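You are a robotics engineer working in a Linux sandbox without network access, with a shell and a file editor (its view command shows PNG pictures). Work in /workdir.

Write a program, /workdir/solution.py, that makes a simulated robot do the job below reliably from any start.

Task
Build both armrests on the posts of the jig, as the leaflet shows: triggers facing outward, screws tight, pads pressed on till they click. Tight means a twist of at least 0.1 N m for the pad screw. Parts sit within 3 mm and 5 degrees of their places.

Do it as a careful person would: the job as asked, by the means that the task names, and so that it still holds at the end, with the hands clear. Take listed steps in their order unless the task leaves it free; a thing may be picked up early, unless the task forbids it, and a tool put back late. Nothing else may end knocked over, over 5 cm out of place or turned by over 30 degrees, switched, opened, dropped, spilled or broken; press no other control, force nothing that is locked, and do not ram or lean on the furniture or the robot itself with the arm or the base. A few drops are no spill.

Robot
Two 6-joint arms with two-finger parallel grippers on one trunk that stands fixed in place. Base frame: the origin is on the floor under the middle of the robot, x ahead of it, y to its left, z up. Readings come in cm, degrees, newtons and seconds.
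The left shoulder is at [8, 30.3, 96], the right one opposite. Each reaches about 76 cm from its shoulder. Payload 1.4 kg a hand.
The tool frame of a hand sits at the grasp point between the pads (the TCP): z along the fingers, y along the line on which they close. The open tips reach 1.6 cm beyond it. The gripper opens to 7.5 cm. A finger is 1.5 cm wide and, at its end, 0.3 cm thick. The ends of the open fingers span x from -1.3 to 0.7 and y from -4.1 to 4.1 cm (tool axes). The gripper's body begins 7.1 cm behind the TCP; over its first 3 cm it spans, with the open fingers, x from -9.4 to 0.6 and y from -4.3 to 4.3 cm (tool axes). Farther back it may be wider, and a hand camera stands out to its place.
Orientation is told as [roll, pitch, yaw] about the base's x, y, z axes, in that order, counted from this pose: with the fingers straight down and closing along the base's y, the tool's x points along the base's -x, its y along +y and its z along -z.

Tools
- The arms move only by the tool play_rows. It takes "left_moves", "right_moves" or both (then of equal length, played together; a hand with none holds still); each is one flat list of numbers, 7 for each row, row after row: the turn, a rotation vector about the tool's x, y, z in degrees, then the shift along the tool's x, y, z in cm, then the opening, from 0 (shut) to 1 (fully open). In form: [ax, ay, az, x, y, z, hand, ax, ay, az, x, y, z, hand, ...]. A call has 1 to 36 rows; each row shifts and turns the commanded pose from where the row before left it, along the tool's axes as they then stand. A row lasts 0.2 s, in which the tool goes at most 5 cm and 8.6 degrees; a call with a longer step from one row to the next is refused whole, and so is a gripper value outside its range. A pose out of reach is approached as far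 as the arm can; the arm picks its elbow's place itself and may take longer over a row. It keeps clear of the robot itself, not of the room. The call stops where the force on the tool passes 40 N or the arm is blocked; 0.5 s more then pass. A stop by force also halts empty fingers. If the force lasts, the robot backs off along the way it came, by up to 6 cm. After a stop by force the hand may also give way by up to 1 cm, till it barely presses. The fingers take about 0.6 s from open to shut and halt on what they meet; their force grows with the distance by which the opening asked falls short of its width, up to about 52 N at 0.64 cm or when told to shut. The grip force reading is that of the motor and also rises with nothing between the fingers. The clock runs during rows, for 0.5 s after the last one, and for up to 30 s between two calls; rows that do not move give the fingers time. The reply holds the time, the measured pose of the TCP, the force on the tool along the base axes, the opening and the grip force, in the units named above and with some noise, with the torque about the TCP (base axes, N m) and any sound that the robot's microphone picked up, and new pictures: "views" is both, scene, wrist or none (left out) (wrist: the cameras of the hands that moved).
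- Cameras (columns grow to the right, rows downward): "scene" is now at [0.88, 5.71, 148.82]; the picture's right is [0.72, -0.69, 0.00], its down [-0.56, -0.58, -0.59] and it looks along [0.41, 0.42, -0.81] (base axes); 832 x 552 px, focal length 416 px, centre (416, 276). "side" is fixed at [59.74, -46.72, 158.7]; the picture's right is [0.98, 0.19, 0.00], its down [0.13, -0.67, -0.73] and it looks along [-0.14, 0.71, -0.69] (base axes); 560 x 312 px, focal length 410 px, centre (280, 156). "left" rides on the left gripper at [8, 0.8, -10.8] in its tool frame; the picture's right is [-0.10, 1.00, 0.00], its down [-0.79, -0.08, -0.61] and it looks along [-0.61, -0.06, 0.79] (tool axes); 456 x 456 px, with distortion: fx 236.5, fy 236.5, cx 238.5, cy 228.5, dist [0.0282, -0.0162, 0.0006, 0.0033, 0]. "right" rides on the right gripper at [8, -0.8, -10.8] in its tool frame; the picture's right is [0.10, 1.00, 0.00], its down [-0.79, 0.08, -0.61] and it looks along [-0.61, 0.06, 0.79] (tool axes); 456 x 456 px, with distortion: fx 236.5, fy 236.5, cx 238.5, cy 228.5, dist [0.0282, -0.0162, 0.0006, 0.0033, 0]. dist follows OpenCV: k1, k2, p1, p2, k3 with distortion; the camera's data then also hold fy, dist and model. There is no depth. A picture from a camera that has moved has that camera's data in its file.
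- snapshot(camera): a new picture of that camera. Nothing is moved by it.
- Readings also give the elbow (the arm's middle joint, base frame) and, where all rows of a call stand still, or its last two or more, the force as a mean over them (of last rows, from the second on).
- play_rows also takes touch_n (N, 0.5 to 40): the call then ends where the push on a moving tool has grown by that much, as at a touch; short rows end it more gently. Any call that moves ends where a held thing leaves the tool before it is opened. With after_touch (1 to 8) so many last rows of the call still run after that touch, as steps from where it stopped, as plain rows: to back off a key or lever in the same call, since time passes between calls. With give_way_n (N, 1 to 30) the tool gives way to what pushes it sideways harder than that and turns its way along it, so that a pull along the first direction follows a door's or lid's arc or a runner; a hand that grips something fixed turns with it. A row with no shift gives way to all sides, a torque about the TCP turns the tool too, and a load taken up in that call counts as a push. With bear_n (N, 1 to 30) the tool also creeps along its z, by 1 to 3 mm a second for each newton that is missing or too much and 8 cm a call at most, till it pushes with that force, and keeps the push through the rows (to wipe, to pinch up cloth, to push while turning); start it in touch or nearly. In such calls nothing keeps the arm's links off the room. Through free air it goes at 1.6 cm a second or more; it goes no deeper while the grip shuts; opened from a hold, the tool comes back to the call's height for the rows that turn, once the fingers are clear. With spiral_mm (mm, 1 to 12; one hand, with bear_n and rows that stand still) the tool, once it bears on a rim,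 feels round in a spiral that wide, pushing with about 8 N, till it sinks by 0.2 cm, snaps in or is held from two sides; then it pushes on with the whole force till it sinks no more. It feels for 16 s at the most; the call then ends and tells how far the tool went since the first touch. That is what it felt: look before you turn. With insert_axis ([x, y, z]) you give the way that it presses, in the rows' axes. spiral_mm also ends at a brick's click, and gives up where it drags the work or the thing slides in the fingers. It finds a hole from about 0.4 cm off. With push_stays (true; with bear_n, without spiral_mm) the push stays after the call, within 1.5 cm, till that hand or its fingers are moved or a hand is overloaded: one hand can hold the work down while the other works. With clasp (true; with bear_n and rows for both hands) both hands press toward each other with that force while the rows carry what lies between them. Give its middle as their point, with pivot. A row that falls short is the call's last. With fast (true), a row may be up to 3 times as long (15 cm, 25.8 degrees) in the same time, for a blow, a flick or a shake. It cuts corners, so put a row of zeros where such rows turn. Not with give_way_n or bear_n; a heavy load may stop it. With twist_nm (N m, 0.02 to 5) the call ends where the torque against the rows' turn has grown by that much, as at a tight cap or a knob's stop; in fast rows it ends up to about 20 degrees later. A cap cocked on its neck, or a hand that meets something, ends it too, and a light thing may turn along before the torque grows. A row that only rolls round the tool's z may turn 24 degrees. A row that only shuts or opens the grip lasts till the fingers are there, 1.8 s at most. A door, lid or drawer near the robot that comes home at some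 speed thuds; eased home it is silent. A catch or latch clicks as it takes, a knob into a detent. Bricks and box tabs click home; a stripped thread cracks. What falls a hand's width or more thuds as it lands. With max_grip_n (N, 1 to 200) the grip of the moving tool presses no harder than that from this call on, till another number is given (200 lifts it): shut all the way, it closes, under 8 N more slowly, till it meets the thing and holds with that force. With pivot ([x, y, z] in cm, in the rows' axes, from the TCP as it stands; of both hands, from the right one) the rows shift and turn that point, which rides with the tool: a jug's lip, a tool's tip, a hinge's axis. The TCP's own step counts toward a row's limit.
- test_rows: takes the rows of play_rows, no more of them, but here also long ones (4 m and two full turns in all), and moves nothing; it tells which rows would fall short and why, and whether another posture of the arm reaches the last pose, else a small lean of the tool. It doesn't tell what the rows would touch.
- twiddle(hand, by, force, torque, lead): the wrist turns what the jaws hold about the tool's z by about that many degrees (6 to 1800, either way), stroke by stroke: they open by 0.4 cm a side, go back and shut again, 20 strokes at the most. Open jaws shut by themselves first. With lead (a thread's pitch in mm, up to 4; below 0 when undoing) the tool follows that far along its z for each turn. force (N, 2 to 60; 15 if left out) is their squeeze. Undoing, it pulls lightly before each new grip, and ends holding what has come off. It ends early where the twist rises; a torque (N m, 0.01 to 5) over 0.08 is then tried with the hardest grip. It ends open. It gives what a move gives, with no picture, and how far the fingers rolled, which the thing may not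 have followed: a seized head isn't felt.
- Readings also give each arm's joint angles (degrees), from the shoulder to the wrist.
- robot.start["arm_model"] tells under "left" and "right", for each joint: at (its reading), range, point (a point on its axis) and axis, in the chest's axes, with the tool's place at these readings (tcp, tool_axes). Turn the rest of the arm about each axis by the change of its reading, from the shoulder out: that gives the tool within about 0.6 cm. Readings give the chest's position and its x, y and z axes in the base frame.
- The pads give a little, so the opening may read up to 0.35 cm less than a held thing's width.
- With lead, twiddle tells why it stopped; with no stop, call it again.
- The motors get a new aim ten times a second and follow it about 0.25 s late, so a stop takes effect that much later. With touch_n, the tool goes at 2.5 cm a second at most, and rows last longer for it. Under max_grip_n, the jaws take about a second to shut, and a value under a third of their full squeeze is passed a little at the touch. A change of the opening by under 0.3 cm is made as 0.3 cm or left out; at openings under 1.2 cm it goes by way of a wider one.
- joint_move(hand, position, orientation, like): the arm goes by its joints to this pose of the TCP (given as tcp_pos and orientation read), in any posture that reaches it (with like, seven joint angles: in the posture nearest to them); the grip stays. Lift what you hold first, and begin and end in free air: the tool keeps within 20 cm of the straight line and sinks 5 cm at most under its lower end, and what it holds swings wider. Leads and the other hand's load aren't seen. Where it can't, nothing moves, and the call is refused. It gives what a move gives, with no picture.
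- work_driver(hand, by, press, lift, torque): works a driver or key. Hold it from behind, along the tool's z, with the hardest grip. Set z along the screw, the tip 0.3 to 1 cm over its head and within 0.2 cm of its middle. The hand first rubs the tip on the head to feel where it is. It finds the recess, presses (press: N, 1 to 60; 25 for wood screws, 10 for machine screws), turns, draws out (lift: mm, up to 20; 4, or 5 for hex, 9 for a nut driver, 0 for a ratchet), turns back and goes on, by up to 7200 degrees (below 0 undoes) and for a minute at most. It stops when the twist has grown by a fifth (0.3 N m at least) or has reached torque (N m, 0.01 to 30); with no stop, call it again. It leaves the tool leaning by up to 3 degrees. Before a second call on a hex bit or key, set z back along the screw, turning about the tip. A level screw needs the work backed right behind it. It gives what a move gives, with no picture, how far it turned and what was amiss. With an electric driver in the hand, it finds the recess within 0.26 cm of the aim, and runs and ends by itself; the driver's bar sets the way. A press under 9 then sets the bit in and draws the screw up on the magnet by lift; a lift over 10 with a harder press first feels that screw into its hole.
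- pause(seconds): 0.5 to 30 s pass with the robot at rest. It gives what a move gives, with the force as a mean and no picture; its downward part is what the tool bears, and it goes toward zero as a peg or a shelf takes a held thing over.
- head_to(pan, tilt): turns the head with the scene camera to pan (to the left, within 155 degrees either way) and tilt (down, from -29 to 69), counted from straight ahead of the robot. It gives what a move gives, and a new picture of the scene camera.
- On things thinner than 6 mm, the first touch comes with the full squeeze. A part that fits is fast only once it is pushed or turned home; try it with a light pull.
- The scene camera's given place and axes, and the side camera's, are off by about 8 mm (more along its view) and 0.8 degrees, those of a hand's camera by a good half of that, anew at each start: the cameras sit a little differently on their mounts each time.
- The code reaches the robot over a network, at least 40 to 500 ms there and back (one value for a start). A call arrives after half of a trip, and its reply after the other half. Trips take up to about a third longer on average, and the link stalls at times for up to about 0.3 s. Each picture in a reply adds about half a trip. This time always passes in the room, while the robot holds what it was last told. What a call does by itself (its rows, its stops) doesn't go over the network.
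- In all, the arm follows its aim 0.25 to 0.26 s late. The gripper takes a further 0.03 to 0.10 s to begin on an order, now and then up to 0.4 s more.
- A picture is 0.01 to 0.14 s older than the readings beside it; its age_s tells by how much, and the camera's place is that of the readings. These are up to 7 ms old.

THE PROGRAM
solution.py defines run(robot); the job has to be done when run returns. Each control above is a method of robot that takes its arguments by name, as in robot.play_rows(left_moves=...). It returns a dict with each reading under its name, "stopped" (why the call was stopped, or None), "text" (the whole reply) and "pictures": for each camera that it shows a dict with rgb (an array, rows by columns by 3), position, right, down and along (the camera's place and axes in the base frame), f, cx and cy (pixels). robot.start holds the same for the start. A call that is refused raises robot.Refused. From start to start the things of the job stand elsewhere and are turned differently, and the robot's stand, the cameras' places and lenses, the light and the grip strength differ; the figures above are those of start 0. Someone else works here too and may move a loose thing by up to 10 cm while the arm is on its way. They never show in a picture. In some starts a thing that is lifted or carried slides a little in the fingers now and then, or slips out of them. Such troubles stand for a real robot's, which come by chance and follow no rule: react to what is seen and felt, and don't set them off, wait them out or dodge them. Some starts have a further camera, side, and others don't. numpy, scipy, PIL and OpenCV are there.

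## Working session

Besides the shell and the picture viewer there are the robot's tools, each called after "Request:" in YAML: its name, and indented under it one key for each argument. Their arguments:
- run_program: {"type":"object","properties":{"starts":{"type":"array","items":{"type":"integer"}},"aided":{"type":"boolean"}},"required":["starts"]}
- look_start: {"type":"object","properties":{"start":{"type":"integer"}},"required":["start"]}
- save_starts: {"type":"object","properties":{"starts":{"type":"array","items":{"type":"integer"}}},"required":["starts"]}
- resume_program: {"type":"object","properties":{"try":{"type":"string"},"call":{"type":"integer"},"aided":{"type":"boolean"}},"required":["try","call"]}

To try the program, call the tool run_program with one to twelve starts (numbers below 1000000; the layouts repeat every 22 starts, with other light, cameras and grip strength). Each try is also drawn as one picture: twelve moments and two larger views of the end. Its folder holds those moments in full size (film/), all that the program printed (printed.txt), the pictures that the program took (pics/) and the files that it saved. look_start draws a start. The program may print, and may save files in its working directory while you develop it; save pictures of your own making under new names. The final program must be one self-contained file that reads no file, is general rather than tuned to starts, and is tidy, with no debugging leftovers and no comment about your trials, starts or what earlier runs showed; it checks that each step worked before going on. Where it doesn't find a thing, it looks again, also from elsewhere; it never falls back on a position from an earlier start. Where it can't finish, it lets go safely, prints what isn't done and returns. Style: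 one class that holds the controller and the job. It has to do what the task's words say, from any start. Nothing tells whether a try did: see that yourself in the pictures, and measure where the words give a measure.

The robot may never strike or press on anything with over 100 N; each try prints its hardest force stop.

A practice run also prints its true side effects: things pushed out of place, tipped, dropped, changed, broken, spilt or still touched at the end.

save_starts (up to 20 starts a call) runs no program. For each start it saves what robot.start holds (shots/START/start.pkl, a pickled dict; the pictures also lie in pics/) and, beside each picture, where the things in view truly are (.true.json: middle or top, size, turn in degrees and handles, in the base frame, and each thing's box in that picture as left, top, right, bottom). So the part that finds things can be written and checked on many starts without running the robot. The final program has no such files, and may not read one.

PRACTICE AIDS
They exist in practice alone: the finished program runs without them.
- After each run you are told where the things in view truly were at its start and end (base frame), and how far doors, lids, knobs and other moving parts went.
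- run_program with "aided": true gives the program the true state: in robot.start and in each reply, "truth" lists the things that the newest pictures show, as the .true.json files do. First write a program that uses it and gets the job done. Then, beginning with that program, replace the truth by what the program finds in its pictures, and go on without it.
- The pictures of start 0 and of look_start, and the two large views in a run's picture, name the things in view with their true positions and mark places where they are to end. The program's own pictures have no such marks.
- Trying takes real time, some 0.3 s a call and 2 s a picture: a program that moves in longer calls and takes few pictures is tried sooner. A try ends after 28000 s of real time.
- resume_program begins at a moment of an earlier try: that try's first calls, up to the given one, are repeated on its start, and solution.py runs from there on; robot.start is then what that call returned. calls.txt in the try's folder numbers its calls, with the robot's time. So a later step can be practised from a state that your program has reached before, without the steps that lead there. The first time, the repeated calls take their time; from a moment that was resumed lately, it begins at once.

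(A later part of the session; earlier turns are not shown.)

```bash
cd /workdir; cat src/c_motion.py src/e_plan.py
```

```text
class ArmrestBuilder:
    def __init__(self, robot):
        self.robot = robot
        self.random = np.random.default_rng(0)
        self.reply = robot.start
        self.things, self.sounds, self.posts, self.doubtful, self.begun = [], [], [], [], set()
        self.driver, self.setbacks = None, 0
        self.arms = {name: Record(name=name, side=side, nominal=Record(side=side, base=shift(6, 30 * side, 96)),
                                  base=shift(6, 30 * side, 96), offset=np.zeros(6), backlash=BACKLASH,
                                  slack=np.zeros(6), load=np.zeros(6), friction=np.ones(6), read=None, held=None, grip=None,
                                  opening=min(robot.start[name + '_opening'], FULL_OPENING))
                     for name, side in SIDES.items()}
        self.take_readings(robot.start)
        for arm in self.arms.values():
            arm.aim, arm.usual_base = arm.read.copy(), arm.base
            arm.lens = make_view(robot.start['pictures'][arm.name], None, [])
            arm.mount = arm.given_mount = inv(arm.read_pose) @ picture_pose(robot.start['pictures'][arm.name])

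    # ------------------------------------------------------------ readings

    def call(self, control, **arguments):
        reply = getattr(self.robot, control)(**arguments)
        if 'left_tcp_pos' in reply:
            self.take_readings(reply)
        self.sounds += [line for line in reply['text'].split('\n') if line.startswith('heard')]
        return reply

    def take_readings(self, reply):
        self.reply = reply
        for arm in self.arms.values():
            roll, pitch, yaw = reply[arm.name + '_orientation']
            arm.read_pose = shift(*reply[arm.name + '_tcp_pos']) @ rot(Z, yaw) @ rot(Y, pitch) @ rot(X, roll) @ FINGERS_DOWN
            coarse = np.delete(reply[arm.name + '_joint angles'], 2)
            weights = np.array([6, 6, 6, 1, 1, 1])
            misses = to_step(inv(forward(arm.nominal, coarse + NUDGES)) @ arm.read_pose) * weights
            slope = (misses[0] - misses[1:]).T / NUDGES.max()
            read = coarse + np.linalg.solve(slope.T @ slope + np.eye(6), slope.T @ misses[0])
            if arm.read is not None:
                arm.slack = np.clip(arm.slack - (read - arm.read), -arm.backlash, arm.backlash)
            arm.read = read
            arm.width = reply[arm.name + '_opening']
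            if arm.held:
                arm.held.pose = self.tool(arm) @ arm.grip

    def joints(self, arm):
        return arm.read + arm.offset + arm.slack

    def tool(self, arm):
        return forward(arm, self.joints(arm))

    def other(self, arm):
        return self.arms['right' if arm.name == 'left' else 'left']

    # ------------------------------------------------------------ collisions

    def obstacles(self, ignore=()):
        frames, halves = [], []
        for thing in self.things:
            if not any(thing is t for t in ignore):
                for box in np.reshape(getattr(thing, 'boxes', None) or BOXES[thing.kind], (-1, 3, 2)):
                    frames.append(inv(thing.pose @ shift(*box.mean(1))))
                    halves.append((box[:, 1] - box[:, 0]) / 2)
        return frames, halves

    def body(self, arm, q, opening):
        """Spheres on the hand, and spheres on the links of the arm."""
        poses = link_poses(arm, q)
        links = np.concatenate([place_beads(pose, spheres) for pose, spheres in zip(poses, ARM)], -2)
        return place_beads(poses[3], hand_beads(opening)), links

    def clearance(self, arm, q, opening=None, ignore=(), table=True, load=True, partner=True):
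        """Gap between the arm at joint angles q (..., 6) and everything else."""
        hand, links = self.body(arm, q, arm.width if opening is None else opening)
        if arm.held and load:
            hand = np.concatenate([hand, place_beads(forward(arm, q) @ arm.grip, box_beads(BOXES[arm.held.kind]))], -2)
        spheres = np.concatenate([hand, links], -2)
        gap = box_gap(spheres, *self.obstacles([arm.held, *ignore]))
        bulky = spheres if table else spheres[..., 2 * len(FINGER):2 * len(FINGER) + len(PALM), :]
        gap = np.minimum(gap, (bulky[..., 2] - bulky[..., 3]).min(-1) - TABLE)
        commanded = place_beads(forward(arm.nominal, q - arm.offset), BULK)
        gap = np.minimum(gap, box_gap(commanded, [shift(4, 0, -60)], [np.array([20.7, 38, 41])]))
        if partner:
            gap = np.minimum(gap, self.apart(arm, q, self.joints(self.other(arm))))
        return gap

    def apart(self, arm, q, other_q):
        """Gap between the arm at joint angles q (..., 6) and the other arm at other_q."""
        ours, theirs = self.outline(arm, q)[..., None, :], self.outline(self.other(arm), other_q)
        return (norm(ours[..., :3] - theirs[:, :3]) - ours[..., 3] - theirs[:, 3]).min((-1, -2))

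    def outline(self, arm, q):
        """A few large spheres round a whole arm, to keep the two arms apart."""
        poses = link_poses(arm, q)
        hand = np.array([[0, 0, 0, 3], [-1.5, 0, -3.5, 4.5], [-2, 0, -7, 6], [-7, 0, -7, 6], [-4.4, 0, -13, 4.5],
                         [3, 0, -12, 2.5], [8.7, 0, -12, 3]])
        return np.concatenate([place_beads(pose, spheres) for pose, spheres in zip(poses, ARM + [hand])], -2)

    # ------------------------------------------------------------ moving

    def play(self, arm, aims, hold=0, **options):
        """Send commanded joint angles to the arm as rows; returns the last reply."""
        rows, last = [], arm.aim
        for aim in aims:
            for count in itertools.count(1):
                poses = forward(arm.nominal, np.linspace(last, aim, count + 1))
                steps = to_step(inv(poses[:-1]) @ poses[1:])
                if norm(steps[:, :3]).max() < 4.8 and norm(steps[:, 3:]).max() < 8.4:
                    break
            rows += [[*step[3:], *step[:3]] for step in steps]
            last = aim
        rows += [[0] * 6] * hold
        for first in range(0, len(rows), 36):
            moves = [float(v) for row in rows[first:first + 36] for v in (*row, arm.opening / FULL_OPENING)]
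            extra = {k: v for k, v in options.items() if k != 'views' or first + 36 >= len(rows)}
            reply = self.call('play_rows', **{arm.name + '_moves': moves}, **extra)
            if reply['stopped'] or 'out of reach' in reply['text']:
                arm.aim, arm.load = arm.read.copy(), np.zeros(6)
                reply['stopped'] = reply['stopped'] or 'out of reach'
                return reply
        arm.aim = np.array(last)
        return reply

    def lead(self, arm, q, push=None):
        """How far the command has to lie beyond the joints to bear what is held, and for a push: a point of the tool and its force."""
        torques = joint_torques(arm, q, *push) if push else np.zeros(6)
        if arm.held:
            part = PARTS[arm.held.kind]
            torques += joint_torques(arm, q, apply(arm.grip, part.middle), [0, 0, part.weight])
        return torques / STIFFNESS

    def bear(self, arm, q, point, force):
        """With the joints at q, push down at a point of the tool. The push lasts till the next move."""
        arm.load = self.lead(arm, q, (point, [0, 0, -force]))
        return self.play(arm, [q - arm.offset + arm.load])

    def lean(self, arm, goal, point, force, rows=5, stay=5):
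        """Ease toward a tool pose against whatever is touched, with a force at a point of the tool and a slight tremor."""
        q = inverse(arm, goal)
        if joint_room(q) < -3:
            raise Trouble('a pose is out of reach')
        arm.load = self.lead(arm, q, (point, force))
        aims = np.linspace(arm.aim, q - arm.offset + arm.load, rows + 1)
        aims = [*aims[1:], *[aims[-1]] * stay]
        sizes = ([0.75] * len(aims) + TREMOR)[-len(aims):]
        return self.play(arm, [aim + (-1) ** k * sizes[k] * WRIST for k, aim in enumerate(aims)])

    def drive(self, arm, path, learn=0.8, shake=True, push=None, widen=0.5, **options):
        """Move through true joint angles. The large joints are led by their friction; a slight tremor frees the wrist of its own."""
        aims, last, way, shaken = [], self.joints(arm), np.zeros(6), WRIST & shake
        rest = arm.read + np.clip(arm.aim - arm.load - arm.read, -0.5, 0.5)
        for q in path:
            moving = (abs(q - last) > 0.03) | shaken
            way, last = np.where(moving, np.copysign(1, q - last), way), np.where(moving, q, last)
            arm.load = self.lead(arm, last, push)
            friction = arm.friction * (FRICTION_PLAY + FRICTION_BY_REACH * norm((forward(arm, last) - arm.base)[:2, 3]))
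            slack_aim = np.where(way == 0, rest, last - arm.offset + way * arm.backlash) + arm.load
            aims.append(slack_aim + way * friction * ~shaken)
        aims += [aims[-1]] * 2 + [slack_aim] * (len(TREMOR) - 3 if shake else 1)
        sizes = [0.75] * (len(aims) - len(TREMOR)) + TREMOR
        reply = self.play(arm, [aim + (-1) ** k * sizes[k] * shaken for k, aim in enumerate(aims)], **options)
        arm.last_move = Record(way=way * (not reply['stopped']), goal=last, friction=friction)
        self.learn(arm, learn, widen)
        return reply

    def learn(self, arm, share=0.8, widen=0.5):
        """Make up for a share of the last move's miss from now on; widen is the part of it that is put down to friction."""
        move = arm.last_move
        short = share * move.way * (move.goal - self.joints(arm))
        wider = np.clip(arm.friction * (1 + widen * ~WRIST * short / move.friction), 0.7, 1.4) / arm.friction
        arm.friction = arm.friction * wider
        arm.aim = arm.aim - move.way * (short - (wider - 1) * move.friction)

    def line_joints(self, arm, goal, start=None, step=1.0):
        start = self.tool(arm) if start is None else start
        turn = to_step(inv(start) @ goal)
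        count = int(1 + max(norm(turn[:3]) / step, norm(turn[3:]) / (3 * step)))
        return inverse(arm, np.array([start @ from_step(turn * k / count) for k in range(1, count + 1)]))

    def line(self, arm, goal, step=1.0, **options):
        path = self.line_joints(arm, goal, step=step)
        if joint_room(path).min() < -3:
            raise Trouble('a straight move is out of reach')
        return self.drive(arm, path, **options)

    def route(self, arm, goal, attempts=150, margin=2.5):
        """Joint angles of a free way to goal, if need be from two trees that grow toward each other; None if none is found."""
        start = self.joints(arm)
        opening = max(arm.opening, arm.width)
        ends = self.clearance(arm, np.array([start, goal]), opening)

        def free(a, b):
            q = np.linspace(a, b, int(2 + abs(b - a) @ [0.8, 0.8, 0.6, 0.3, 0.25, 0.15] / 1.5))
            tips = forward(arm, np.vstack([q, start, goal]))[:, :3, 3]
            need = (ends - 0.25 / margin + 0.1 * margin * norm(tips[:-2, None] - tips[-2:])).min(1)
            return (self.clearance(arm, q, opening) >= np.minimum(need, margin)).all()

        def raised(q):
            for rise in ([0, -6, -2, 4, 0, 0], [0, -12, 2, 6, 0, 0], [0, -22, 10, 10, 0, 0]):
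                yield np.clip(q + rise, LIMITS[:, 0], LIMITS[:, 1])

        if free(start, goal):
            return [goal]
        for a, b in zip(raised(start), raised(goal)):
            if free(start, a) and free(a, b) and free(b, goal):
                return [a, b, goal]
        trees = [[[start]], [[goal]]]
        for attempt in range(attempts):
            near, far = trees[attempt % 2], trees[1 - attempt % 2]
            wish = start + (goal - start) * self.random.random() + self.random.normal([0, -10, 0, 0, 0, 0], [15, 20, 20, 25, 20, 30])
            branch = min(near, key=lambda way: norm(way[-1] - wish))
            node = branch[-1] + (wish - branch[-1]) * min(1, self.random.uniform(8, 45) / norm(wish - branch[-1]))
            if joint_room(node) > 0 and free(branch[-1], node):
                near.append(branch + [node])
                facing = min(far, key=lambda way: norm(way[-1] - node))
                if free(node, facing[-1]):
                    way = (near[-1] + facing[::-1])[::-1 if attempt % 2 else 1]
                    k = 0
                    while k < len(way) - 2:
                        if free(way[k], way[k + 2]):
                            del way[k + 1]
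                        else:
                            k += 1
                    return way[1:]
        return None

    def travel(self, arm, goal, **options):
        """Go through free air to joint angles or to a tool pose."""
        arm.base = arm.usual_base
        goal = inverse(arm, goal) if goal.ndim == 2 else goal
        if joint_room(goal) < -3:
            raise Trouble('a pose is out of reach')
        way = self.route(arm, goal)
        if way is None:
            way = self.route(arm, goal, 150, 1.5) or self.route(arm, goal, 300, 0.8)
            if way is None:
                raise Trouble('no free way for the %s arm' % arm.name)
            self.note('NARROW', arm.name, self.joints(arm), goal)
            corners = [self.joints(arm)] + way
            way = [q for a, b in zip(corners, way) for q in np.linspace(a, b, int(2 + norm(b - a) / 3))[1:]]
        before = way[-2] if len(way) > 1 else self.joints(arm)
        ease = goal + (before - goal) * min(1, 2 / (norm(before - goal) + 1e-6))
        reply = self.drive(arm, way[:-1] + [ease, goal], learn=1, shake=False, widen=0, **options)
        if reply['stopped']:
            raise Trouble('the %s arm was stopped: %s' % (arm.name, reply['stopped']))
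        return reply

    def shoulder_arc(self, arm, point):
        """The way that a point of the tool goes for each degree of the shoulder joint."""
        spots = apply(forward(arm, self.joints(arm) + NUDGES[[0, 2]]), point)
        return (spots[1] - spots[0]) / NUDGES.max()

    def settle(self, arm, goal, point, low, high, tolerance=0.05, tries=10, turn=1.2):
        """Hold a point of the tool between two heights over its place at the goal pose, so that the shoulder joint alone lowers it there."""
        arc = self.shoulder_arc(arm, point)
        wanted = apply(goal, point) + (low + high) / 2 * arc / arc[2]
        tolerances = np.array([tolerance, tolerance, (high - low) / 2, 1.2, 1.2, turn])

        def error(q):
            pose = forward(arm, q)
            miss = wanted - apply(pose, point)
            lean = Rotation.from_matrix(goal[:3, :3] @ pose[:3, :3].T).as_rotvec(degrees=True)
            return np.r_[miss[:2] - miss[2] * arc[:2] / arc[2], miss[2], lean] / tolerances

        for _ in range(tries):
            q = self.joints(arm)
            miss = error(q)
            self.note('  settle', miss * tolerances, q)
            if abs(miss).max() < 1:
                return True
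            slope = np.array([miss - error(q + nudge) for nudge in NUDGES[1:]]).T / NUDGES.max()
            for large in ([], [0], [2], [0, 2], [1], [0, 1], [1, 2], [0, 1, 2]):
                used, change = large + [3, 4, 5], np.zeros(6)
                change[used] = np.linalg.solve(slope[:, used].T @ slope[:, used] + 0.05 * np.eye(len(used)), slope[:, used].T @ miss)
                if abs(miss - slope @ change).max() < (0.5 if large else 0.9):
                    break
            self.drive(arm, [q + change])
        return abs(error(self.joints(arm))).max() < 1

    def dip(self, arm, point, depth):
        """Lower a point of the tool with the shoulder joint alone; returns how far it went."""
        before, turn = apply(self.tool(arm), point)[2], -depth / self.shoulder_arc(arm, point)[2]
        self.drive(arm, self.joints(arm) + np.outer([0.33, 0.67, 1], [0, turn, 0, 0, 0, 0]), learn=0, shake=False)
        return before - apply(self.tool(arm), point)[2]

    def probe(self, arm, point, depth, clear):
        """Lower a point of the tool by depth, or till it rests on something and the wrist yields. The first part of the way is clear."""
        sunk, extra, wrist = 0, 0, arm.read[3:5]
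        for _ in range(7):
            sunk += self.dip(arm, point, depth - sunk + extra)
            yielded = abs(arm.read[3:5] - wrist).max()
            self.note('  probe', depth, sunk, extra, arm.read[3:5] - wrist, arm.friction[1])
            if yielded > (0.22 if sunk > clear else 0.5):
                return
            if extra == 0 and not clear < sunk < depth:
                self.learn(arm)
            else:
                extra += 0.2
            if sunk > depth - 0.1 or extra > 0.9:
                return

    def hoist(self, arm, point, height):
        for _ in range(5):
            if height > 0.12:
                height += self.dip(arm, point, -height)
                self.learn(arm)

    def jaws(self, arm, opening, force=200, **options):
        """Open or shut the fingers with the joints at rest."""
        arm.opening = float(np.clip(opening, 0, FULL_OPENING))
        return self.play(arm, [arm.aim], hold=2, max_grip_n=force, **options)


    # ------------------------------------------------------------ choosing grasps

    def grasp_costs(self, arm, thing, tools, openings, rise):
        """The cost of each tool pose at a thing, to be reached from rise above; infinite where it is impossible."""
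        low, high = inverse(arm, tools), inverse(arm, shift(z=rise) @ tools)
        room = np.minimum(joint_room(low), joint_room(high))
        costs = np.full(room.shape, np.inf)
        for opening in np.unique(openings):
            chosen = np.argwhere((room > 0) & (np.asarray(openings) == opening))
            for k in range(0, len(chosen), 150):
                at = tuple(chosen[k:k + 150].T)
                gap = self.clearance(arm, low[at], opening, [thing], table=False, load=False, partner=False)
                tips = apply(tools[at], FINGER[:, :3])[..., 2].min(-1) - TABLE
                tilt = np.degrees(np.arccos(-tools[at][:, 2, 2]))
                cost = (0.08 * np.maximum(12 - room[at], 0) + 1.5 * np.maximum(0.9 - gap, 0)
                        + 0.04 * np.maximum(62 - high[at][:, 2], 0) + 0.02 * np.maximum(tilt - 25, 0) + 0.003 * abs(low[at][:, 5]))
                costs[at] = np.where((gap > 0.12) & (tips > 0.03), cost, np.inf)
        return costs

    def pick_costs(self, thing, grasps):
        """The cost of taking a thing from where it lies, for each arm (rows) and grasp (columns)."""
        tools = thing.pose @ np.array([grasp.approach for grasp in grasps])
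        level = np.where(abs(tools[:, 2, 1]) < 0.1, [grasp.cost for grasp in grasps], np.inf)
        return np.array([level + self.grasp_costs(arm, thing, tools, [grasp.opening for grasp in grasps], 3.5) for arm in self.arms.values()])

    def put_costs(self, arm, thing, poses, grasps, rise, release=False):
        """The cost of holding a thing at each pose (rows) with each grasp (columns)."""
        tools = shift(z=[release * grasp.release for grasp in grasps]) @ (np.array(poses)[:, None] @ [grasp.pose for grasp in grasps])
        return self.grasp_costs(arm, thing, tools, [grasp.width + 0.9 for grasp in grasps], rise)

    def best_pose(self, arm, poses, rise):
        """The index of the pose to which the arm best brings what it holds."""
        costs = self.put_costs(arm, arm.held, poses, [grasp(inv(arm.grip), arm.width)], rise)[:, 0]
        if not np.isfinite(costs.min()):
            raise Trouble('the %s cannot be brought to a place' % arm.held.kind)
        return costs.argmin()

    def staging_poses(self, thing):
        """Poses on free parts of the table where a thing can be put down to be gripped anew."""
        rest = RESTS[thing.kind][0][0]
        yaws = np.arange(0, 360, 15 if thing.kind == 'screw' else 30)
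        spheres, boxes = box_beads(BOXES[thing.kind]), self.obstacles([thing])
        spots = []
        for x, y in itertools.product(np.arange(-32, -4, 4), np.arange(-28, 29, 4)):
            spot = apply(self.jig.pose, [x, y, 0])
            poses = flat(spot[0], spot[1], yaws) @ rest
            gaps = box_gap(place_beads(poses, spheres), *boxes)
            if spot[0] > 26 and (x < -16 or abs(y) > 20) and gaps.max() > 2.5:
                spots.append((min(gaps.mean(), 6), spot, poses[gaps > 2.5]))
        chosen = []
        for _, spot, poses in sorted(spots, key=first, reverse=True):
            if all(norm(spot - taken) > 7 for taken, _ in chosen):
                chosen.append((spot, poses))
        if not chosen:
            raise Trouble('there is no room to put a %s down' % thing.kind)
        return np.concatenate([poses for _, poses in chosen])

    def choose_move(self, thing, seats, direct=True):
        """The first carry of the cheapest way to one of the seats: arm, grasp, and the seat or a pose on the table."""
        grasps, arms = GRASPS[thing.kind], list(self.arms.values())
        pairs = list(itertools.product(arms, grasps))

        def table(poses, *rise):
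            return np.hstack([self.put_costs(arm, thing, poses, grasps, *rise) for arm in arms])

        targets = [seat.host.pose @ seat.offset for seat in seats]
        picks, puts = self.pick_costs(thing, grasps).ravel(), 2 * table(targets, PARTS[thing.kind].entry + 1.5, True)
        picks += self.random.uniform(0, min(0.6 * self.setbacks, 2), len(picks))
        options = picks + puts + (0 if direct else np.inf)
        if not options.min() < puts.min() + 3:
            stages = self.staging_poses(thing)
            staged = table(stages, 3.5)
            again = staged + [grasp.cost for _, grasp in pairs]
            onward = (again + puts.min(0)).min(1)
            onward = np.minimum(onward, 3 + (again + (staged + onward[:, None]).min(0)).min(1))
            if picks.min() > 1.2:
                rough = list(twisted_grasps(thing))
                costs = self.pick_costs(thing, rough)
                best = [np.unravel_index(k, costs.shape) for k in np.argsort(costs.ravel())[:12]]
                pairs += [(arms[a], rough[g]) for a, g in best]
                picks = np.r_[picks, [costs[at] + 0.5 for at in best]]
                staged = np.hstack([staged] + [self.put_costs(arms[a], thing, stages, [rough[g]], 3.5) for a, g in best])
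                options = np.pad(options, ((0, 0), (0, len(best))), constant_values=np.inf)
            options = np.vstack([options, picks + staged + onward[:, None] + 3])
            targets += list(stages)
        if not np.isfinite(options.min()):
            raise Trouble('no grasp brings the %s to its place' % thing.kind)
        row, column = np.unravel_index(options.argmin(), options.shape)
        return Record(arm=pairs[column][0], grasp=pairs[column][1], target=targets[row],
                      seat=seats[row] if row < len(seats) else None, cost=options.min())
```

```bash
cd /workdir; cat src/d_look.py
```

```text
    # ------------------------------------------------------------ looking

    def robot_bodies(self):
        """Both arms as they stand now; returns the hands by name, and all parts that can hide something."""
        hands, parts = {}, []
        for arm in self.arms.values():
            poses = link_poses(arm, self.joints(arm))
            hand = hands[arm.name] = body('palm', poses[3], sigma=HAND_DOUBT)
            parts += [hand, body('camera', np.eye(4), hand)] + finger_bodies(hand, arm.width)
            parts += [body(kind, pose) for kind, pose in zip(('upper arm', 'forearm', 'wrist'), poses)]
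        return hands, parts

    def views(self, *arms):
        """What the cameras of these hands see now."""
        hands, parts = self.robot_bodies()
        found = []
        for arm in arms:
            picture = self.reply['pictures'].get(arm.name) or self.call('snapshot', camera=arm.name)['pictures'][arm.name]
            hand = hands[arm.name]
            view = make_view(picture, body('block', arm.mount, hand), [p for p in parts if p.kind != 'camera' or p.parent is not hand])
            view.hand, view.hands, view.arm = hand, hands, arm
            found.append(view)
        return found

    def head_view(self, pan, tilt):
        picture = self.call('head_to', pan=float(pan), tilt=float(tilt))['pictures']['scene']
        return make_view(picture, body('block', picture_pose(picture)), self.robot_bodies()[1])

    def viewpoints(self, arm, target, near, far, gap=2.0, clear=True, count=3000):
        """Joint angles from which the hand's camera looks at a point, and the ways from the point to the camera."""
        random = self.random.uniform
        outward = np.degrees(np.arctan2(target[1] - 30 * arm.side, target[0] - 6))
        tools = (rot(Z, outward + random(-50, 50, count)) @ rot(Y, random(-85, 30, count)) @ rot(X, random(-45, 45, count))
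                 @ FINGERS_DOWN @ rot(Z, random(-110, 110, count)))
        rays = unit(np.c_[random(-0.25, 0.25, count), random(-0.5, -0.3, count), np.ones(count)]) * random(near, far, (count, 1))
        cameras = tools @ arm.mount
        tools[:, :3, 3] = target - cameras[:, :3, 3] - (cameras[:, :3, :3] @ rays[..., None])[..., 0]
        q = inverse(arm, tools)
        q = q[joint_room(q) > 2]
        eyes = (forward(arm, q) @ arm.mount)[:, :3, 3]
        if clear:
            hands, parts = self.robot_bodies()
            partner = [(part, 0.2) for part in parts if hands[self.other(arm).name] in lineage(part)]
            free = ~hidden(eyes, target, partner + [(thing, -0.05) for thing in self.things if thing.kind not in SHINY])
            q, eyes = q[free], eyes[free]
        q, eyes = q[:450], eyes[:450]
        gaps = [self.clearance(arm, q[k:k + 150], max(arm.width, arm.opening)) for k in range(0, len(q), 150)]
        free = np.concatenate(gaps + [[]]) > gap
        return q[free], eyes[free] - target

    def go_and_look(self, arm, goal):
        self.travel(arm, goal, hold=3, views='wrist')
        return self.views(arm)[0]

    def trust(self, arm, hand):
        """Till its next long move, reckon the arm's pose from where a fit has found its hand."""
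        arm.base = world(hand) @ inv(hand.pose) @ arm.base

    def park(self, *arms):
        """Swing arms out of the way; where one hems the other in, that one goes first."""
        arms = [arm for arm in arms if abs(self.joints(arm) - PARKED).max() > 8]
        if arms and self.apart(arms[0], self.joints(arms[0]), self.joints(self.other(arms[0]))) < 8 and not self.route(arms[0], PARKED, 20):
            arms = [self.other(arms[0]), arms[0]]
        for arm in arms:
            self.travel(arm, PARKED)

    # ------------------------------------------------------------ the bench

    def find_jig(self, view):
        """The jig in a picture, starting from its red clamp; None if it isn't there."""
        best, least = None, 0.6
        for spots in patches(view, (view.colour[..., 0] > 0.7) & (view.colour[..., 1] > -0.2), 40, TABLE + 2.5):
            centre = spots.mean(0)
            _, spread, axes = np.linalg.svd(spots - centre, full_matrices=False)
            length, width = spread[:2] * np.sqrt(12 / len(spots))
            if 5 < length < 12 and 1.5 < width < 4.5 and norm(centre[:2]) < 95:
                ahead = axes[0] * np.sign(axes[0] @ centre)
                jig = body('jig', flat(*centre[:2], np.degrees(np.arctan2(ahead[1], ahead[0]))), sigma=[2, 2, 2, 3, 3, 6])
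                seen, share = fit([(view, jig)], [jig], (10, 8, 6, 4, 3, 2, 2), 6)[0]
                if seen > 150 and share > least:
                    best, least = jig, share
        return best

    def set_up(self):
        """Find the jig and the driver, and note what stands round the working area."""
        self.things = [zone(np.eye(4), (10, 100, -100, 100, 0, TABLE + 10))]
        self.park(*self.arms.values())
        pan, tilt = self.robot.start['head pan, tilt']
        for turn in (0, 25, -25, 50, -50):
            view = self.head_view(pan + turn, tilt)
            jig = self.find_jig(view)
            if jig:
                break
        else:
            raise Trouble('the jig was not found')
        eye, seen = world(view.camera)[:3, 3], world(jig)
        centre = eye + (seen[:3, 3] - eye) * (TABLE - eye[2]) / (seen[2, 3] - eye[2])
        self.jig = body('jig', flat(*centre[:2], yaw_of(seen)))
        self.things += [self.jig, zone(self.jig.pose, *SURROUNDINGS)]
        self.find_driver()
        self.calibrate()
        del self.things[0]
        grid = np.array(list(itertools.product(*(np.arange(*span, 2.0) for span in WORKING_AREA.T), [0.4])))
        cells = apply(self.jig.pose, grid)
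        self.cells = cells[(np.hypot(cells[:, 0] - 6, abs(cells[:, 1]) - 30) < 76) & (cells[:, 0] > 20)]
        self.posts = [Record(side=side, parts={}, plan={}, tight=set()) for side in (1, -1)]
        for post, kind in itertools.product(self.posts, ('column', 'plate')):
            seat = self.seats(kind, post)[0]
            post.plan[kind] = body(kind, seat.host.pose @ seat.offset)

    def overview(self):
        """The head camera's view of the working area, set true by the jig."""
        self.park(*self.arms.values())
        x, y = self.jig.pose[:2, 3]
        view = self.head_view(np.degrees(np.arctan2(y, x)) + self.random.uniform(-6, 6), 55)
        view.camera.sigma = 0.8
        fit([(view, self.jig)], self.things, (8, 6, 4, 3, 2, 2), 8)
        accept(view.camera)
        view.camera.sigma = None
        return view

    def find_driver(self):
        for _ in range(3):
            view = self.overview()
            for spots in patches(view, (view.colour[..., 1] > 0.55) & (view.colour[..., 0] < 0), 150, TABLE + 17.5):
                if norm(spots.mean(0) - self.jig.pose[:3, 3]) < 45:
                    foot = body('block', flat(*spots.mean(0)[:2], yaw_of(self.jig.pose)), sigma=[2, 2, 0.05, 0.1, 0.1, 2])
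                    pair = [body('driver', DRIVER_STOWED, foot), body('holder', np.eye(4), foot)]
                    if fit([(view, item) for item in pair], pair, (8, 6, 4, 3, 2, 2), 5)[:, 1].min() > 0.6:
                        self.driver, self.holder = (body(item.kind, world(item)) for item in pair)
                        self.things += [self.driver, self.holder]
                        return
        raise Trouble('the electric driver was not found')

    # ------------------------------------------------------------ calibration

    def calibrate(self):
        """Learn where the arms and their cameras truly are, from pictures of the jig and of the fingers."""
        records, guess = [], np.zeros(len(CALIBRATION_DOUBT))
        for arm in self.arms.values():
            self.park(self.other(arm))
            options, rays = self.viewpoints(arm, apply(self.jig.pose, [-3, 0, 3]), 22, 40, 3)
            rays, novelty, taken, fingers = unit(rays), 0, 0, []
            for opening in (7.5, 6, 4.5, 3.2) * 4:
                k = np.argmax((novelty if taken else rays[:, 2]) - 0.0015 * norm(options - self.joints(arm)))
                change = np.minimum(norm(rays - rays[k]), 0.6) + 0.003 * np.minimum(norm(options - options[k]), 100)
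                novelty = np.minimum(novelty, change) if taken else change
                arm.opening = opening
                view = self.go_and_look(arm, inverse(arm, forward(Record(side=arm.side, base=arm.base), options[k])))
                if len(fingers) < 4:
                    fingers.append((view, arm.width))
                    self.place_camera(arm, fingers)
                jig = self.sight_jig(view)
                if jig:
                    records.append(Record(arm=arm, read=arm.read, slack=arm.slack / arm.backlash.clip(1e-6), seen=inv(world(view.camera)) @ world(jig),
                                          weight=np.linalg.cholesky(np.linalg.inv(jig.covariance + np.diag(VIEW_NOISE) ** 2)).T))
                    guess = self.solve_calibration(records, guess)
                    taken += 1
                else:
                    rays[k, 2] = -9
                if taken == 10:
                    break
            if taken < 5:
                raise Trouble('the %s camera could not be calibrated' % arm.name)

    def place_camera(self, arm, pictures):
        """Find where a hand's camera sits from pictures of its fingers, given as (view, opening)."""
        results = []
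        for x, y in sorted(itertools.product((0, -0.6, 0.6), repeat=2), key=norm):
            camera = body('block', arm.given_mount @ shift(x, y), sigma=[0.4, 0.4, 0.7, 0.3, 0.3, 0.3])
            views = [Record(**{**vars(view), 'camera': camera, 'robot_parts': finger_bodies(None, width)}) for view, width in pictures]
            share = fit([(view, finger) for view in views for finger in view.robot_parts[:2]], [], (6, 4, 3, 2, 2), 6)[:, 1].mean()
            results.append((share, world(camera)))
            if share > 0.9:
                break
        arm.given_mount = max(results, key=first)[1]
        self.note('camera', len(results), max(results, key=first)[0], arm.given_mount[:3, 3])

    def sight_jig(self, view):
        """The jig as a hand's camera sees it, though the camera's pose be some degrees off; None if it can't be made out."""
        clamp, nudge = apply(self.jig.pose, [0, 0, 2.3]), np.zeros(3)
        red = patches(view, (view.colour[..., 0] > 0.7) & (view.colour[..., 1] > -0.2), 150, clamp[2])
        red = [spots for spots in red if norm(spots.mean(0) - clamp) < 7]
        if red:
            nudge = np.vstack(red).mean(0) - clamp
        for offset, turn, slide in ((0, 0, 8), (1, 0, 10), (1, 4, 10), (1, -4, 10), (1, 0, 20), (1, 8, 14), (1, -8, 14)):
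            jig = body('jig', shift(*offset * nudge) @ self.jig.pose @ rot(Z, turn), sigma=[2, 2, 2, 4, 4, 4])
            seen, share = fit([(view, jig)], [jig], (10, 8, 6, 4, 3, 2, 2), slide)[0]
            if seen > 150 and share > 0.72:
                return jig
        return None

    def solve_calibration(self, records, guess):
        """Fit joint offsets, shoulders and camera mounts so that all sightings put the jig in one place."""
        def models(x):
            away = self.jig.pose @ inv(self.jig.pose @ flat(*x[:3], 0))
            for arm, p in zip(self.arms.values(), x[3:].reshape(2, -1)):
                yield arm, Record(side=arm.side, offset=p[:6], base=away @ arm.nominal.base @ from_step(SHOULDER_SAG + p[6:12]),
                                  mount=arm.given_mount @ from_step(p[12:18]), backlash=BACKLASH + [p[18], 0, 0, 0, 0, 0])

        def misses(x):
            found = [x / CALIBRATION_DOUBT]
            for arm, model in models(x):
                own = [(r.read + model.offset + r.slack * model.backlash, r.seen, r.weight) for r in records if r.arm is arm]
                if own:
                    q, seen, weights = map(np.array, zip(*own))
                    found.append((weights @ to_step(inv(self.jig.pose) @ forward(model, q) @ model.mount @ seen)[..., None]).ravel())
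            return np.concatenate(found)

        best = least_squares(misses, guess, loss='soft_l1', f_scale=2, x_scale=CALIBRATION_DOUBT, max_nfev=15).x
        for arm, model in models(best):
            vars(arm).update(vars(model), usual_base=model.base, backlash=abs(model.backlash))
        return best

    # ------------------------------------------------------------ loose parts

    def loose(self, kind):
        return [thing for thing in self.things if thing.kind == kind and thing.loose]

    def forget(self, thing):
        self.things = [other for other in self.things if other is not thing]

    def take_stock(self, view, centre, reach):
        """Bring the list of loose parts up to date with what a view shows round a place; notes which of them it shows for sure."""
        view.hand.sigma, view.shown = None, []
        eye = world(view.camera)[:3, 3]
        earlier = [thing for thing in self.things if thing.loose and norm(thing.pose[:2, 3] - centre[:2]) < reach]
        known = [thing for thing in self.things if thing not in earlier]
        for kind in LOOKS:
            for score, pose in detect(view, kind, known, centre, reach, 4 + 4 * (kind in SHINY), 9):
                distance = norm(pose[:3, 3] - eye)
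                place = apply(inv(self.jig.pose), pose[:3, 3])
                sure = bool(kind not in SHINY or distance < 32)
                if not (WORKING_AREA[0] < place[:2]).all() or not (place[:2] < WORKING_AREA[1]).all():
                    continue
                if not sure:
                    good = score > (0.15 if kind == 'screw' else 0.25)
                elif score > 0.25:
                    pose, share = recognise(view, kind, pose, known)
                    good = share > 0.55 and score + share > 1.12
                else:
                    good = False
                if good:
                    twin = min((t for t in earlier if t.kind == kind), key=lambda t: norm(t.pose[:2, 3] - pose[:2, 3]), default=None)
                    if twin is None or norm(twin.pose[:2, 3] - pose[:2, 3]) > (1.8 if kind in SHINY else 4):
                        twin = body(kind, pose)
                        twin.loose, twin.distance = True, np.inf
                        self.things.append(twin)
                    else:
                        earlier.remove(twin)
                    if distance < max(twin.distance, PARTS[kind].distance + 6):
                        twin.pose, twin.distance, twin.score = pose, distance, score
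                    twin.sure |= sure
                    known.append(twin)
                    view.shown += [twin] * sure
        for thing in earlier:
            middle = apply(thing.pose, [PARTS[thing.kind].middle])
            if in_view(view, middle, known)[0] and norm(middle[0] - eye) < (max(thing.distance + 10, 32) if thing.kind in SHINY else 150):
                self.things.remove(thing)
        view.hand.sigma = HAND_DOUBT
        self.note('stock', centre[:2], [(t.kind[:3], *t.pose[:2, 3].round().astype(int).tolist(), round(t.score, 2)) for t in known if t.loose and (t in view.shown or reach > 20)])

    def survey(self):
        """Take stock of the whole working area with the head camera."""
        view = self.overview()
        view.hand = Record()
        self.take_stock(view, apply(self.jig.pose, [-5, 0, 0]), 60)
        self.unseen = np.where(in_view(view, self.cells, self.things), 0.1, 1.0)

    def examine(self, place, distance):
        """Look down on a place from close by, and take stock there; returns the view, if there is a way to one."""
        self.unseen[norm(self.cells - place) < 10] *= 0.5
        for extra in (0, 7, 15):
            options = []
            for arm in self.arms.values():
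                if not arm.held:
                    q, rays = self.viewpoints(arm, place, distance - 3 + extra, distance + 3 + extra)
                    merits = np.minimum(unit(rays)[:, 2], 0.93) + 0.1 * np.sign(place[1]) * arm.side - 0.0007 * norm(q - self.joints(arm))
                    options += [(merit + self.random.uniform(0, 0.05), arm, goal) for merit, goal in zip(merits, q)]
            if options and (max(options, key=first)[0] > 0.5 or extra == 15):
                _, arm, goal = max(options, key=first)
                self.park(self.other(arm))
                arm.opening = FULL_OPENING
                view = self.go_and_look(arm, goal)
                self.take_stock(view, place, 13)
                near = (norm(self.cells - place) < 12) & (norm(self.cells - world(view.camera)[:3, 3]) < 31)
                self.unseen[near & in_view(view, self.cells, self.things)] *= 0.05
                return view
        return None

    def look_at(self, thing):
        """See a loose thing anew from close by; returns the view and the thing, which is None if it is not there."""
        place = apply(thing.pose, PARTS[thing.kind].middle)
        place[2] = place_beads(thing.pose, box_beads(BOXES[thing.kind]))[:, 2].max() + 0.1
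        for _ in range(1 + (thing.sure or thing.score > 0.4)):
            view = self.examine(place, PARTS[thing.kind].distance)
            seen = [other for other in view.shown if other.kind == thing.kind] if view else []
            if seen:
                break
        if thing not in seen:
            self.forget(thing)
        return view, min(seen, key=lambda other: norm(other.pose[:3, 3] - place), default=None)

    def locate(self, kind, count, sweep=True):
        """Look about till so many loose parts of a kind are known for sure; returns whether they are."""
        while sum(thing.sure for thing in self.loose(kind)) < count:
            guesses = [thing for thing in self.loose(kind) if not thing.sure]
            free = box_gap(np.c_[self.cells, np.zeros(len(self.cells))][:, None], *self.obstacles()) > 0.2
            hopes = (norm(self.cells[:, None] - self.cells) < 9) @ (self.unseen * free)
            if guesses:
                self.look_at(max(guesses, key=lambda thing: thing.score))
            elif sweep and hopes.max() > 1.2:
                self.examine(self.cells[(hopes * free).argmax()], 20)
            else:
                return False
        return True
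```

```bash
cd /workdir; sed -n 1,230p src/f_job.py
```

```text
    # ------------------------------------------------------------ handling parts

    def find(self, kind):
        """A loose part of this kind, and the close view in which it has just been seen."""
        for _ in range(6):
            if not any(thing.sure for thing in self.loose(kind)):
                self.survey()
                self.locate(kind, 1)
            known = [thing for thing in self.loose(kind) if thing.sure]
            if not known:
                break
            view, thing = self.look_at(min(known, key=lambda thing: thing.tries))
            if thing:
                return view, thing
        raise Missing('no %s was found' % kind)

    def pick(self, arm, thing, grasp):
        kind = thing.kind
        self.park(self.other(arm))
        above = inverse(arm, shift(z=3.5) @ thing.pose @ grasp.approach)
        arm.opening = next((opening for opening in (7.5, 6, 4.5, 3) if opening > grasp.opening
                            and self.clearance(arm, above, opening) > 1), grasp.opening)
        view = self.go_and_look(arm, above)
        others = [t for t in self.things if t is not thing]
        options = []
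        for pose in [thing.pose] + [pose for _, pose in detect(view, kind, others, thing.pose[:3, 3], 1.5, int(kind in SHINY), 9)]:
            part = resting(kind, shift(*(pose - thing.pose)[:2, 3]) @ thing.pose, 0.5, 3)
            view.hand.step = np.zeros(6)
            seen, share = fit([(view, part)], others + [part], (4, 3, 2, 2), 5)[0]
            options.append((share if seen > 5 else 0.5, world(part), view.hand.step))
        share, pose, view.hand.step = max(options, key=first)
        self.note('pre-grasp', np.array([o[0] for o in options]), pose[:3,3]-thing.pose[:3,3], view.hand.step, pictures=[(view, [body(kind, pose)])])
        if share < 0.5:
            raise Trouble('the %s is no longer where it was' % kind)
        thing.pose = pose
        self.trust(arm, view.hand)
        goal = thing.pose @ grasp.approach
        self.jaws(arm, grasp.opening)
        self.line(arm, shift(z=0.6) @ goal)
        self.settle(arm, goal, FINGERTIPS, -0.12, 0.12, 0.08)
        miss = to_step(inv(self.tool(arm)) @ goal)
        self.jaws(arm, 0, PARTS[kind].squeeze)
        arm.held, arm.grip, arm.grip_width = thing, from_step(miss * [1, 0, 1, 0, 1, 0]) @ inv(grasp.pose), grasp.width
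        arm.first_grip = arm.grip
        self.note('gripped', miss, arm.width, self.reply[arm.name + '_grasp_force'])
        self.line(arm, shift(z=3.5) @ goal, learn=0)
        if grasp.twists and kind == 'screw':
            arm.grip_width = max(arm.width, 0.7)
        self.check_grip(arm)

    def check_grip(self, arm):
        if abs(arm.width - arm.grip_width + 0.1) > 0.4:
            raise Trouble('the %s is not in the fingers as it should be' % arm.held.kind)

    def release(self, arm, way):
        """Open the fingers a little and draw the hand back."""
        arm.held = None
        self.jaws(arm, arm.width + 0.9)
        self.line(arm, shift(*way) @ self.tool(arm), learn=0, hold=2)

    def put_down(self, arm, pose):
        goal = pose @ inv(arm.grip)
        goal = shift(z=max(0, TABLE + 0.06 - apply(goal, FINGER[:, :3])[:, 2].min())) @ goal
        self.travel(arm, shift(z=3) @ goal)
        self.line(arm, shift(z=0.4) @ goal)
        self.settle(arm, goal, FINGERTIPS, 0.1, 0.5, 0.2)
        height = apply(self.tool(arm), FINGERTIPS)[2] - apply(goal, FINGERTIPS)[2]
        self.probe(arm, FINGERTIPS, height + 0.1, height - 0.2)
        arm.held.pose, arm.held.distance = pose, np.inf
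        self.release(arm, [0, 0, 3.5])

    def set_aside(self, arm):
        """Put what the hand holds back on the table, with the hand turned as it was at the pick."""
        stages = self.staging_poses(arm.held)
        spheres = box_beads(BOXES[arm.held.kind])
        now, then = (place_beads(stages[0] @ inv(arm.first_grip) @ grip, spheres)[:, 2].min() for grip in (arm.grip, arm.first_grip))
        stages, arm.grip = shift(z=max(then - now, 0)) @ stages, arm.first_grip
        self.put_down(arm, stages[self.best_pose(arm, shift(z=0.3) @ stages, 3.2)])

    def tip_out(self, arm, end, away):
        """Tilt the held plate over a free spot, clear of a place, so that what lies in it slides off one end."""
        stages = self.staging_poses(arm.held)
        stages = stages[norm(stages[:, :2, 3] - away[:2]) > 10]
        options, boxes = [], self.obstacles([arm.held])
        for side, low in itertools.product((1, -1), repeat=2):
            corner = shift(2 * side, 7 * low)
            tilts = np.array([shift(z=0.7) @ shift(x=2 * side) @ rot(X, -low * angle) @ rot(Y, side * min(angle, 18)) @ inv(corner)
                              for angle in range(0, 61, 10)])
            poses = stages[:, None] @ tilts
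            costs = self.put_costs(arm, arm.held, poses.reshape(-1, 4, 4), [grasp(inv(arm.grip), arm.width)], 1).reshape(len(stages), -1)
            room = box_gap(np.c_[apply(stages, [0, 3 * low, 0.5]), np.zeros(len(stages))][:, None], *boxes)
            for path, cost in zip(poses, costs.max(1) + (low != end) + 0.2 * np.maximum(9 - room, 0) + self.random.uniform(0, 0.6, len(stages))):
                options.append((cost, path @ inv(arm.grip)))
        for cost, path in sorted(options, key=first)[:40]:
            if np.isfinite(cost) and self.clearance(arm, inverse(arm, path), partner=False).min() > 0.4:
                self.travel(arm, shift(z=2.5) @ path[0])
                self.drive(arm, inverse(arm, path).repeat(2, 0), learn=0)
                self.play(arm, [arm.aim + (-1) ** k * np.array([0, 0, 0, 1.5, 1.5, 4]) for k in range(8)] + [arm.aim], hold=3)
                self.note('tipped', cost, arm.held.pose[:3, 3])
                self.line(arm, shift(z=1) @ path[-1], learn=0)
                return
        raise Trouble('there is no room to tip the plate out')

    def post_observer(self, arm, seat):
        """Bring the other hand's camera to where it best adds to what this hand's camera tells of the held part."""
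        observer, part, marks = self.other(arm), arm.held, np.array(PARTS[arm.held.kind].marks)
        observer.opening = FULL_OPENING
        hands, parts = self.robot_bodies()
        parts = [piece for piece in parts if hands[arm.name] in lineage(piece)]

        def telling(viewer, q):
            camera = body('block', forward(viewer, q) @ viewer.mount)
            blockers = [piece for piece in parts if piece.kind != 'camera' or viewer is observer]
            return information(Record(**{**vars(viewer.lens), 'camera': camera, 'robot_parts': blockers}), part, self.things)

        def doubt(q):
            covariance = np.linalg.inv(own + telling(observer, q))
            levers = np.vstack([np.c_[np.eye(3), np.radians(np.cross(np.eye(3), mark)).T] for mark in marks])
            return np.diag(levers @ covariance @ levers.T) @ np.tile([1, 1, 0.3], len(marks))

        own = telling(arm, self.joints(arm)) + np.diag(np.array([0.3, 0.3, 0.3, 4, 4, 4]) ** -2.0)
        for near, far in ((13, 22), (20, 34)):
            options, rays = self.viewpoints(observer, apply(world(part), marks.mean(0)), near, far, clear=False)
            steep = unit(rays)[:, 2]
            good = (steep > 0.2) & (norm(options - self.joints(observer)) > 25)
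            for height in (seat.part.stand, seat.part.entry + 3.5):
                good &= self.apart(observer, options, inverse(arm, self.over(arm, seat, height))) > 1.5
            merits = [doubt(q) * (1 + 6 * max(seat.part.steep - rise, 0)) for q, rise in zip(options[good][:70], steep[good])]
            for goal in options[good][np.argsort(merits)[:25 * (len(merits) > 3)].astype(int)]:
                if self.route(observer, goal, 0):
                    self.travel(observer, goal)
                    return

    def measure(self, arm, host):
        """Find from both hands' cameras how the held part sits in the fingers, and where the hand is against the host."""
        views = self.views(arm, self.other(arm))
        hand = views[0].hand
        held = loosened(arm.held.kind, arm.grip, GRIP_DOUBT, shift(0.1, 0, 1.1), hand)
        fixed = [thing for thing in self.things if not thing.loose and thing.kind in ('jig', 'column', 'trigger', 'plate', 'holder')]
        bodies = [thing if thing is self.jig else loosened(thing.kind, thing.usual, SEAT_DOUBT, thing.usual @ shift(*PARTS[thing.kind].middle))
                  for thing in fixed]
        fingers = [part for part in views[1].robot_parts if part.kind == 'finger' and part.parent is hand]
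        others = bodies + [held] + [thing for thing in self.things if thing not in fixed + [arm.held]]
        fit([(views[1], item) for item in bodies], others, (4, 3), 4)
        carried = [(view, held) for view in views] + [(views[1], finger) for finger in fingers]
        search(carried + [(views[0], item) for item in bodies], others, [hand, held.parent])
        results = fit(carried + [(view, item) for view in views for item in bodies], others, (3, 3, 2, 2))
        self.note('measured', results[:4], held.parent.step, hand.step, views[1].hand.step, bodies[fixed.index(host)].parent and bodies[fixed.index(host)].parent.step,
                  pictures=[(view, bodies + [held] + fingers) for view in views])
        for thing, item in zip(fixed, bodies):
            thing.pose = world(item)
        arm.grip = inv(world(hand)) @ world(held)
        for view in views:
            self.trust(view.arm, view.hand)
        arm.held.pose = world(held)

    def miss(self, arm, seat):
        """Where the leading point of the held part is, counted from its place."""
        mark = PARTS[arm.held.kind].marks[0]
        return apply(inv(seat.host.pose) @ self.tool(arm) @ arm.grip, mark) - apply(seat.offset, mark)

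    def over(self, arm, seat, height, aside=(0, 0)):
        """The tool pose that holds the part over its seat."""
        return seat.host.pose @ shift(*aside, height) @ seat.offset @ inv(arm.grip)

    def tip(self, arm):
        return apply(arm.grip, PARTS[arm.held.kind].marks[0])

    def hover(self, arm, seat, height, aside=(0, 0), highest=0.7, lowest=0.12):
        """Bring the held part, by eye, to where a dip of the shoulder lands it at this height over its seat."""
        part = seat.part
        for _ in range(4):
            self.settle(arm, self.over(arm, seat, height, aside), self.tip(arm), lowest, highest, part.aim, 4, part.turn)
            self.measure(arm, seat.host)
            self.note('hover', self.miss(arm, seat), to_step(inv(seat.host.pose @ seat.offset) @ arm.held.pose)[3:])
            if self.settle(arm, self.over(arm, seat, height, aside), self.tip(arm), lowest - 0.07, highest + 0.2, 1.25 * part.aim, 0, 1.5 * part.turn):
                return

    def approach(self, arm, seat):
        """Carry the held part to just over its seat, with the other hand's camera looking on."""
        self.travel(arm, self.over(arm, seat, seat.part.entry + 1.5))
        self.check_grip(arm)
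        self.post_observer(arm, seat)
        self.measure(arm, seat.host)
        self.line(arm, self.over(arm, seat, seat.part.entry + 0.7))

    def feel_about(self, arm, seat):
        """Places round a seat's middle to try in turn; every few tries the onlooking camera moves to a new spot."""
        for count, aside in enumerate(SEARCH):
            if count % 3 == 2:
                self.post_observer(arm, seat)
                self.measure(arm, seat.host)
            yield aside

    def enter(self, arm, seat):
        """Feel the held part into the mouth of its seat."""
        part = seat.part
        self.approach(arm, seat)
        for aside in self.feel_about(arm, seat):
            self.hover(arm, seat, part.mouth, aside, 0.7 + part.entry - part.mouth, 0.12 + part.entry - part.mouth)
            height = self.miss(arm, seat)[2]
            self.probe(arm, self.tip(arm), height - part.mouth + 0.33, height - part.entry - 0.1)
            self.note('probed', self.miss(arm, seat))
            if self.miss(arm, seat)[2] < part.mouth - 0.16:
                return
            self.hoist(arm, self.tip(arm), part.entry + 0.45 - self.miss(arm, seat)[2])
        raise Trouble('the %s does not go in' % arm.held.kind)

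    def lay_plate(self, arm, seat):
        """With the spring in the plate's middle hole, lay the plate so that its screw holes lie over the column's."""
        for _ in range(4):
            self.hoist(arm, self.tip(arm), 0.3 - self.miss(arm, seat)[2])
            self.hover(arm, seat, 0, highest=0.5)
            self.probe(arm, self.tip(arm), self.miss(arm, seat)[2] + 0.05, self.miss(arm, seat)[2] - 0.2)
            self.measure(arm, seat.host)
            self.note('laid', self.misfit(arm.held, seat))
            if self.misfit(arm.held, seat)[0] < 0.08:
                return

    def seat_pad(self, arm, seat):
        """Hook the pad's pocket over one corner of the plate, draw it against the plate's end and side, and level it."""
        def askew(side, end, roll, pitch, across, along, height=0):
            return (seat.host.pose @ seat.offset @ shift(-1.9 * side, 7 * end, 1.1 + height) @ rot(Y, side * roll) @ rot(X, -end * pitch)
                    @ shift(side * (1.9 + across), end * (along - 7)) @ inv(arm.grip))

        self.approach(arm, seat)
        corners = sorted(itertools.product((1, -1), repeat=2), key=lambda signs: -joint_room(inverse(arm, askew(*signs, 6, 2.5, 0, 0, 0.9))))
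        for side, end in corners:
            point, axes = self.tip(arm), (seat.host.pose @ seat.offset)[:3, :3] * [side, end, 1]
```

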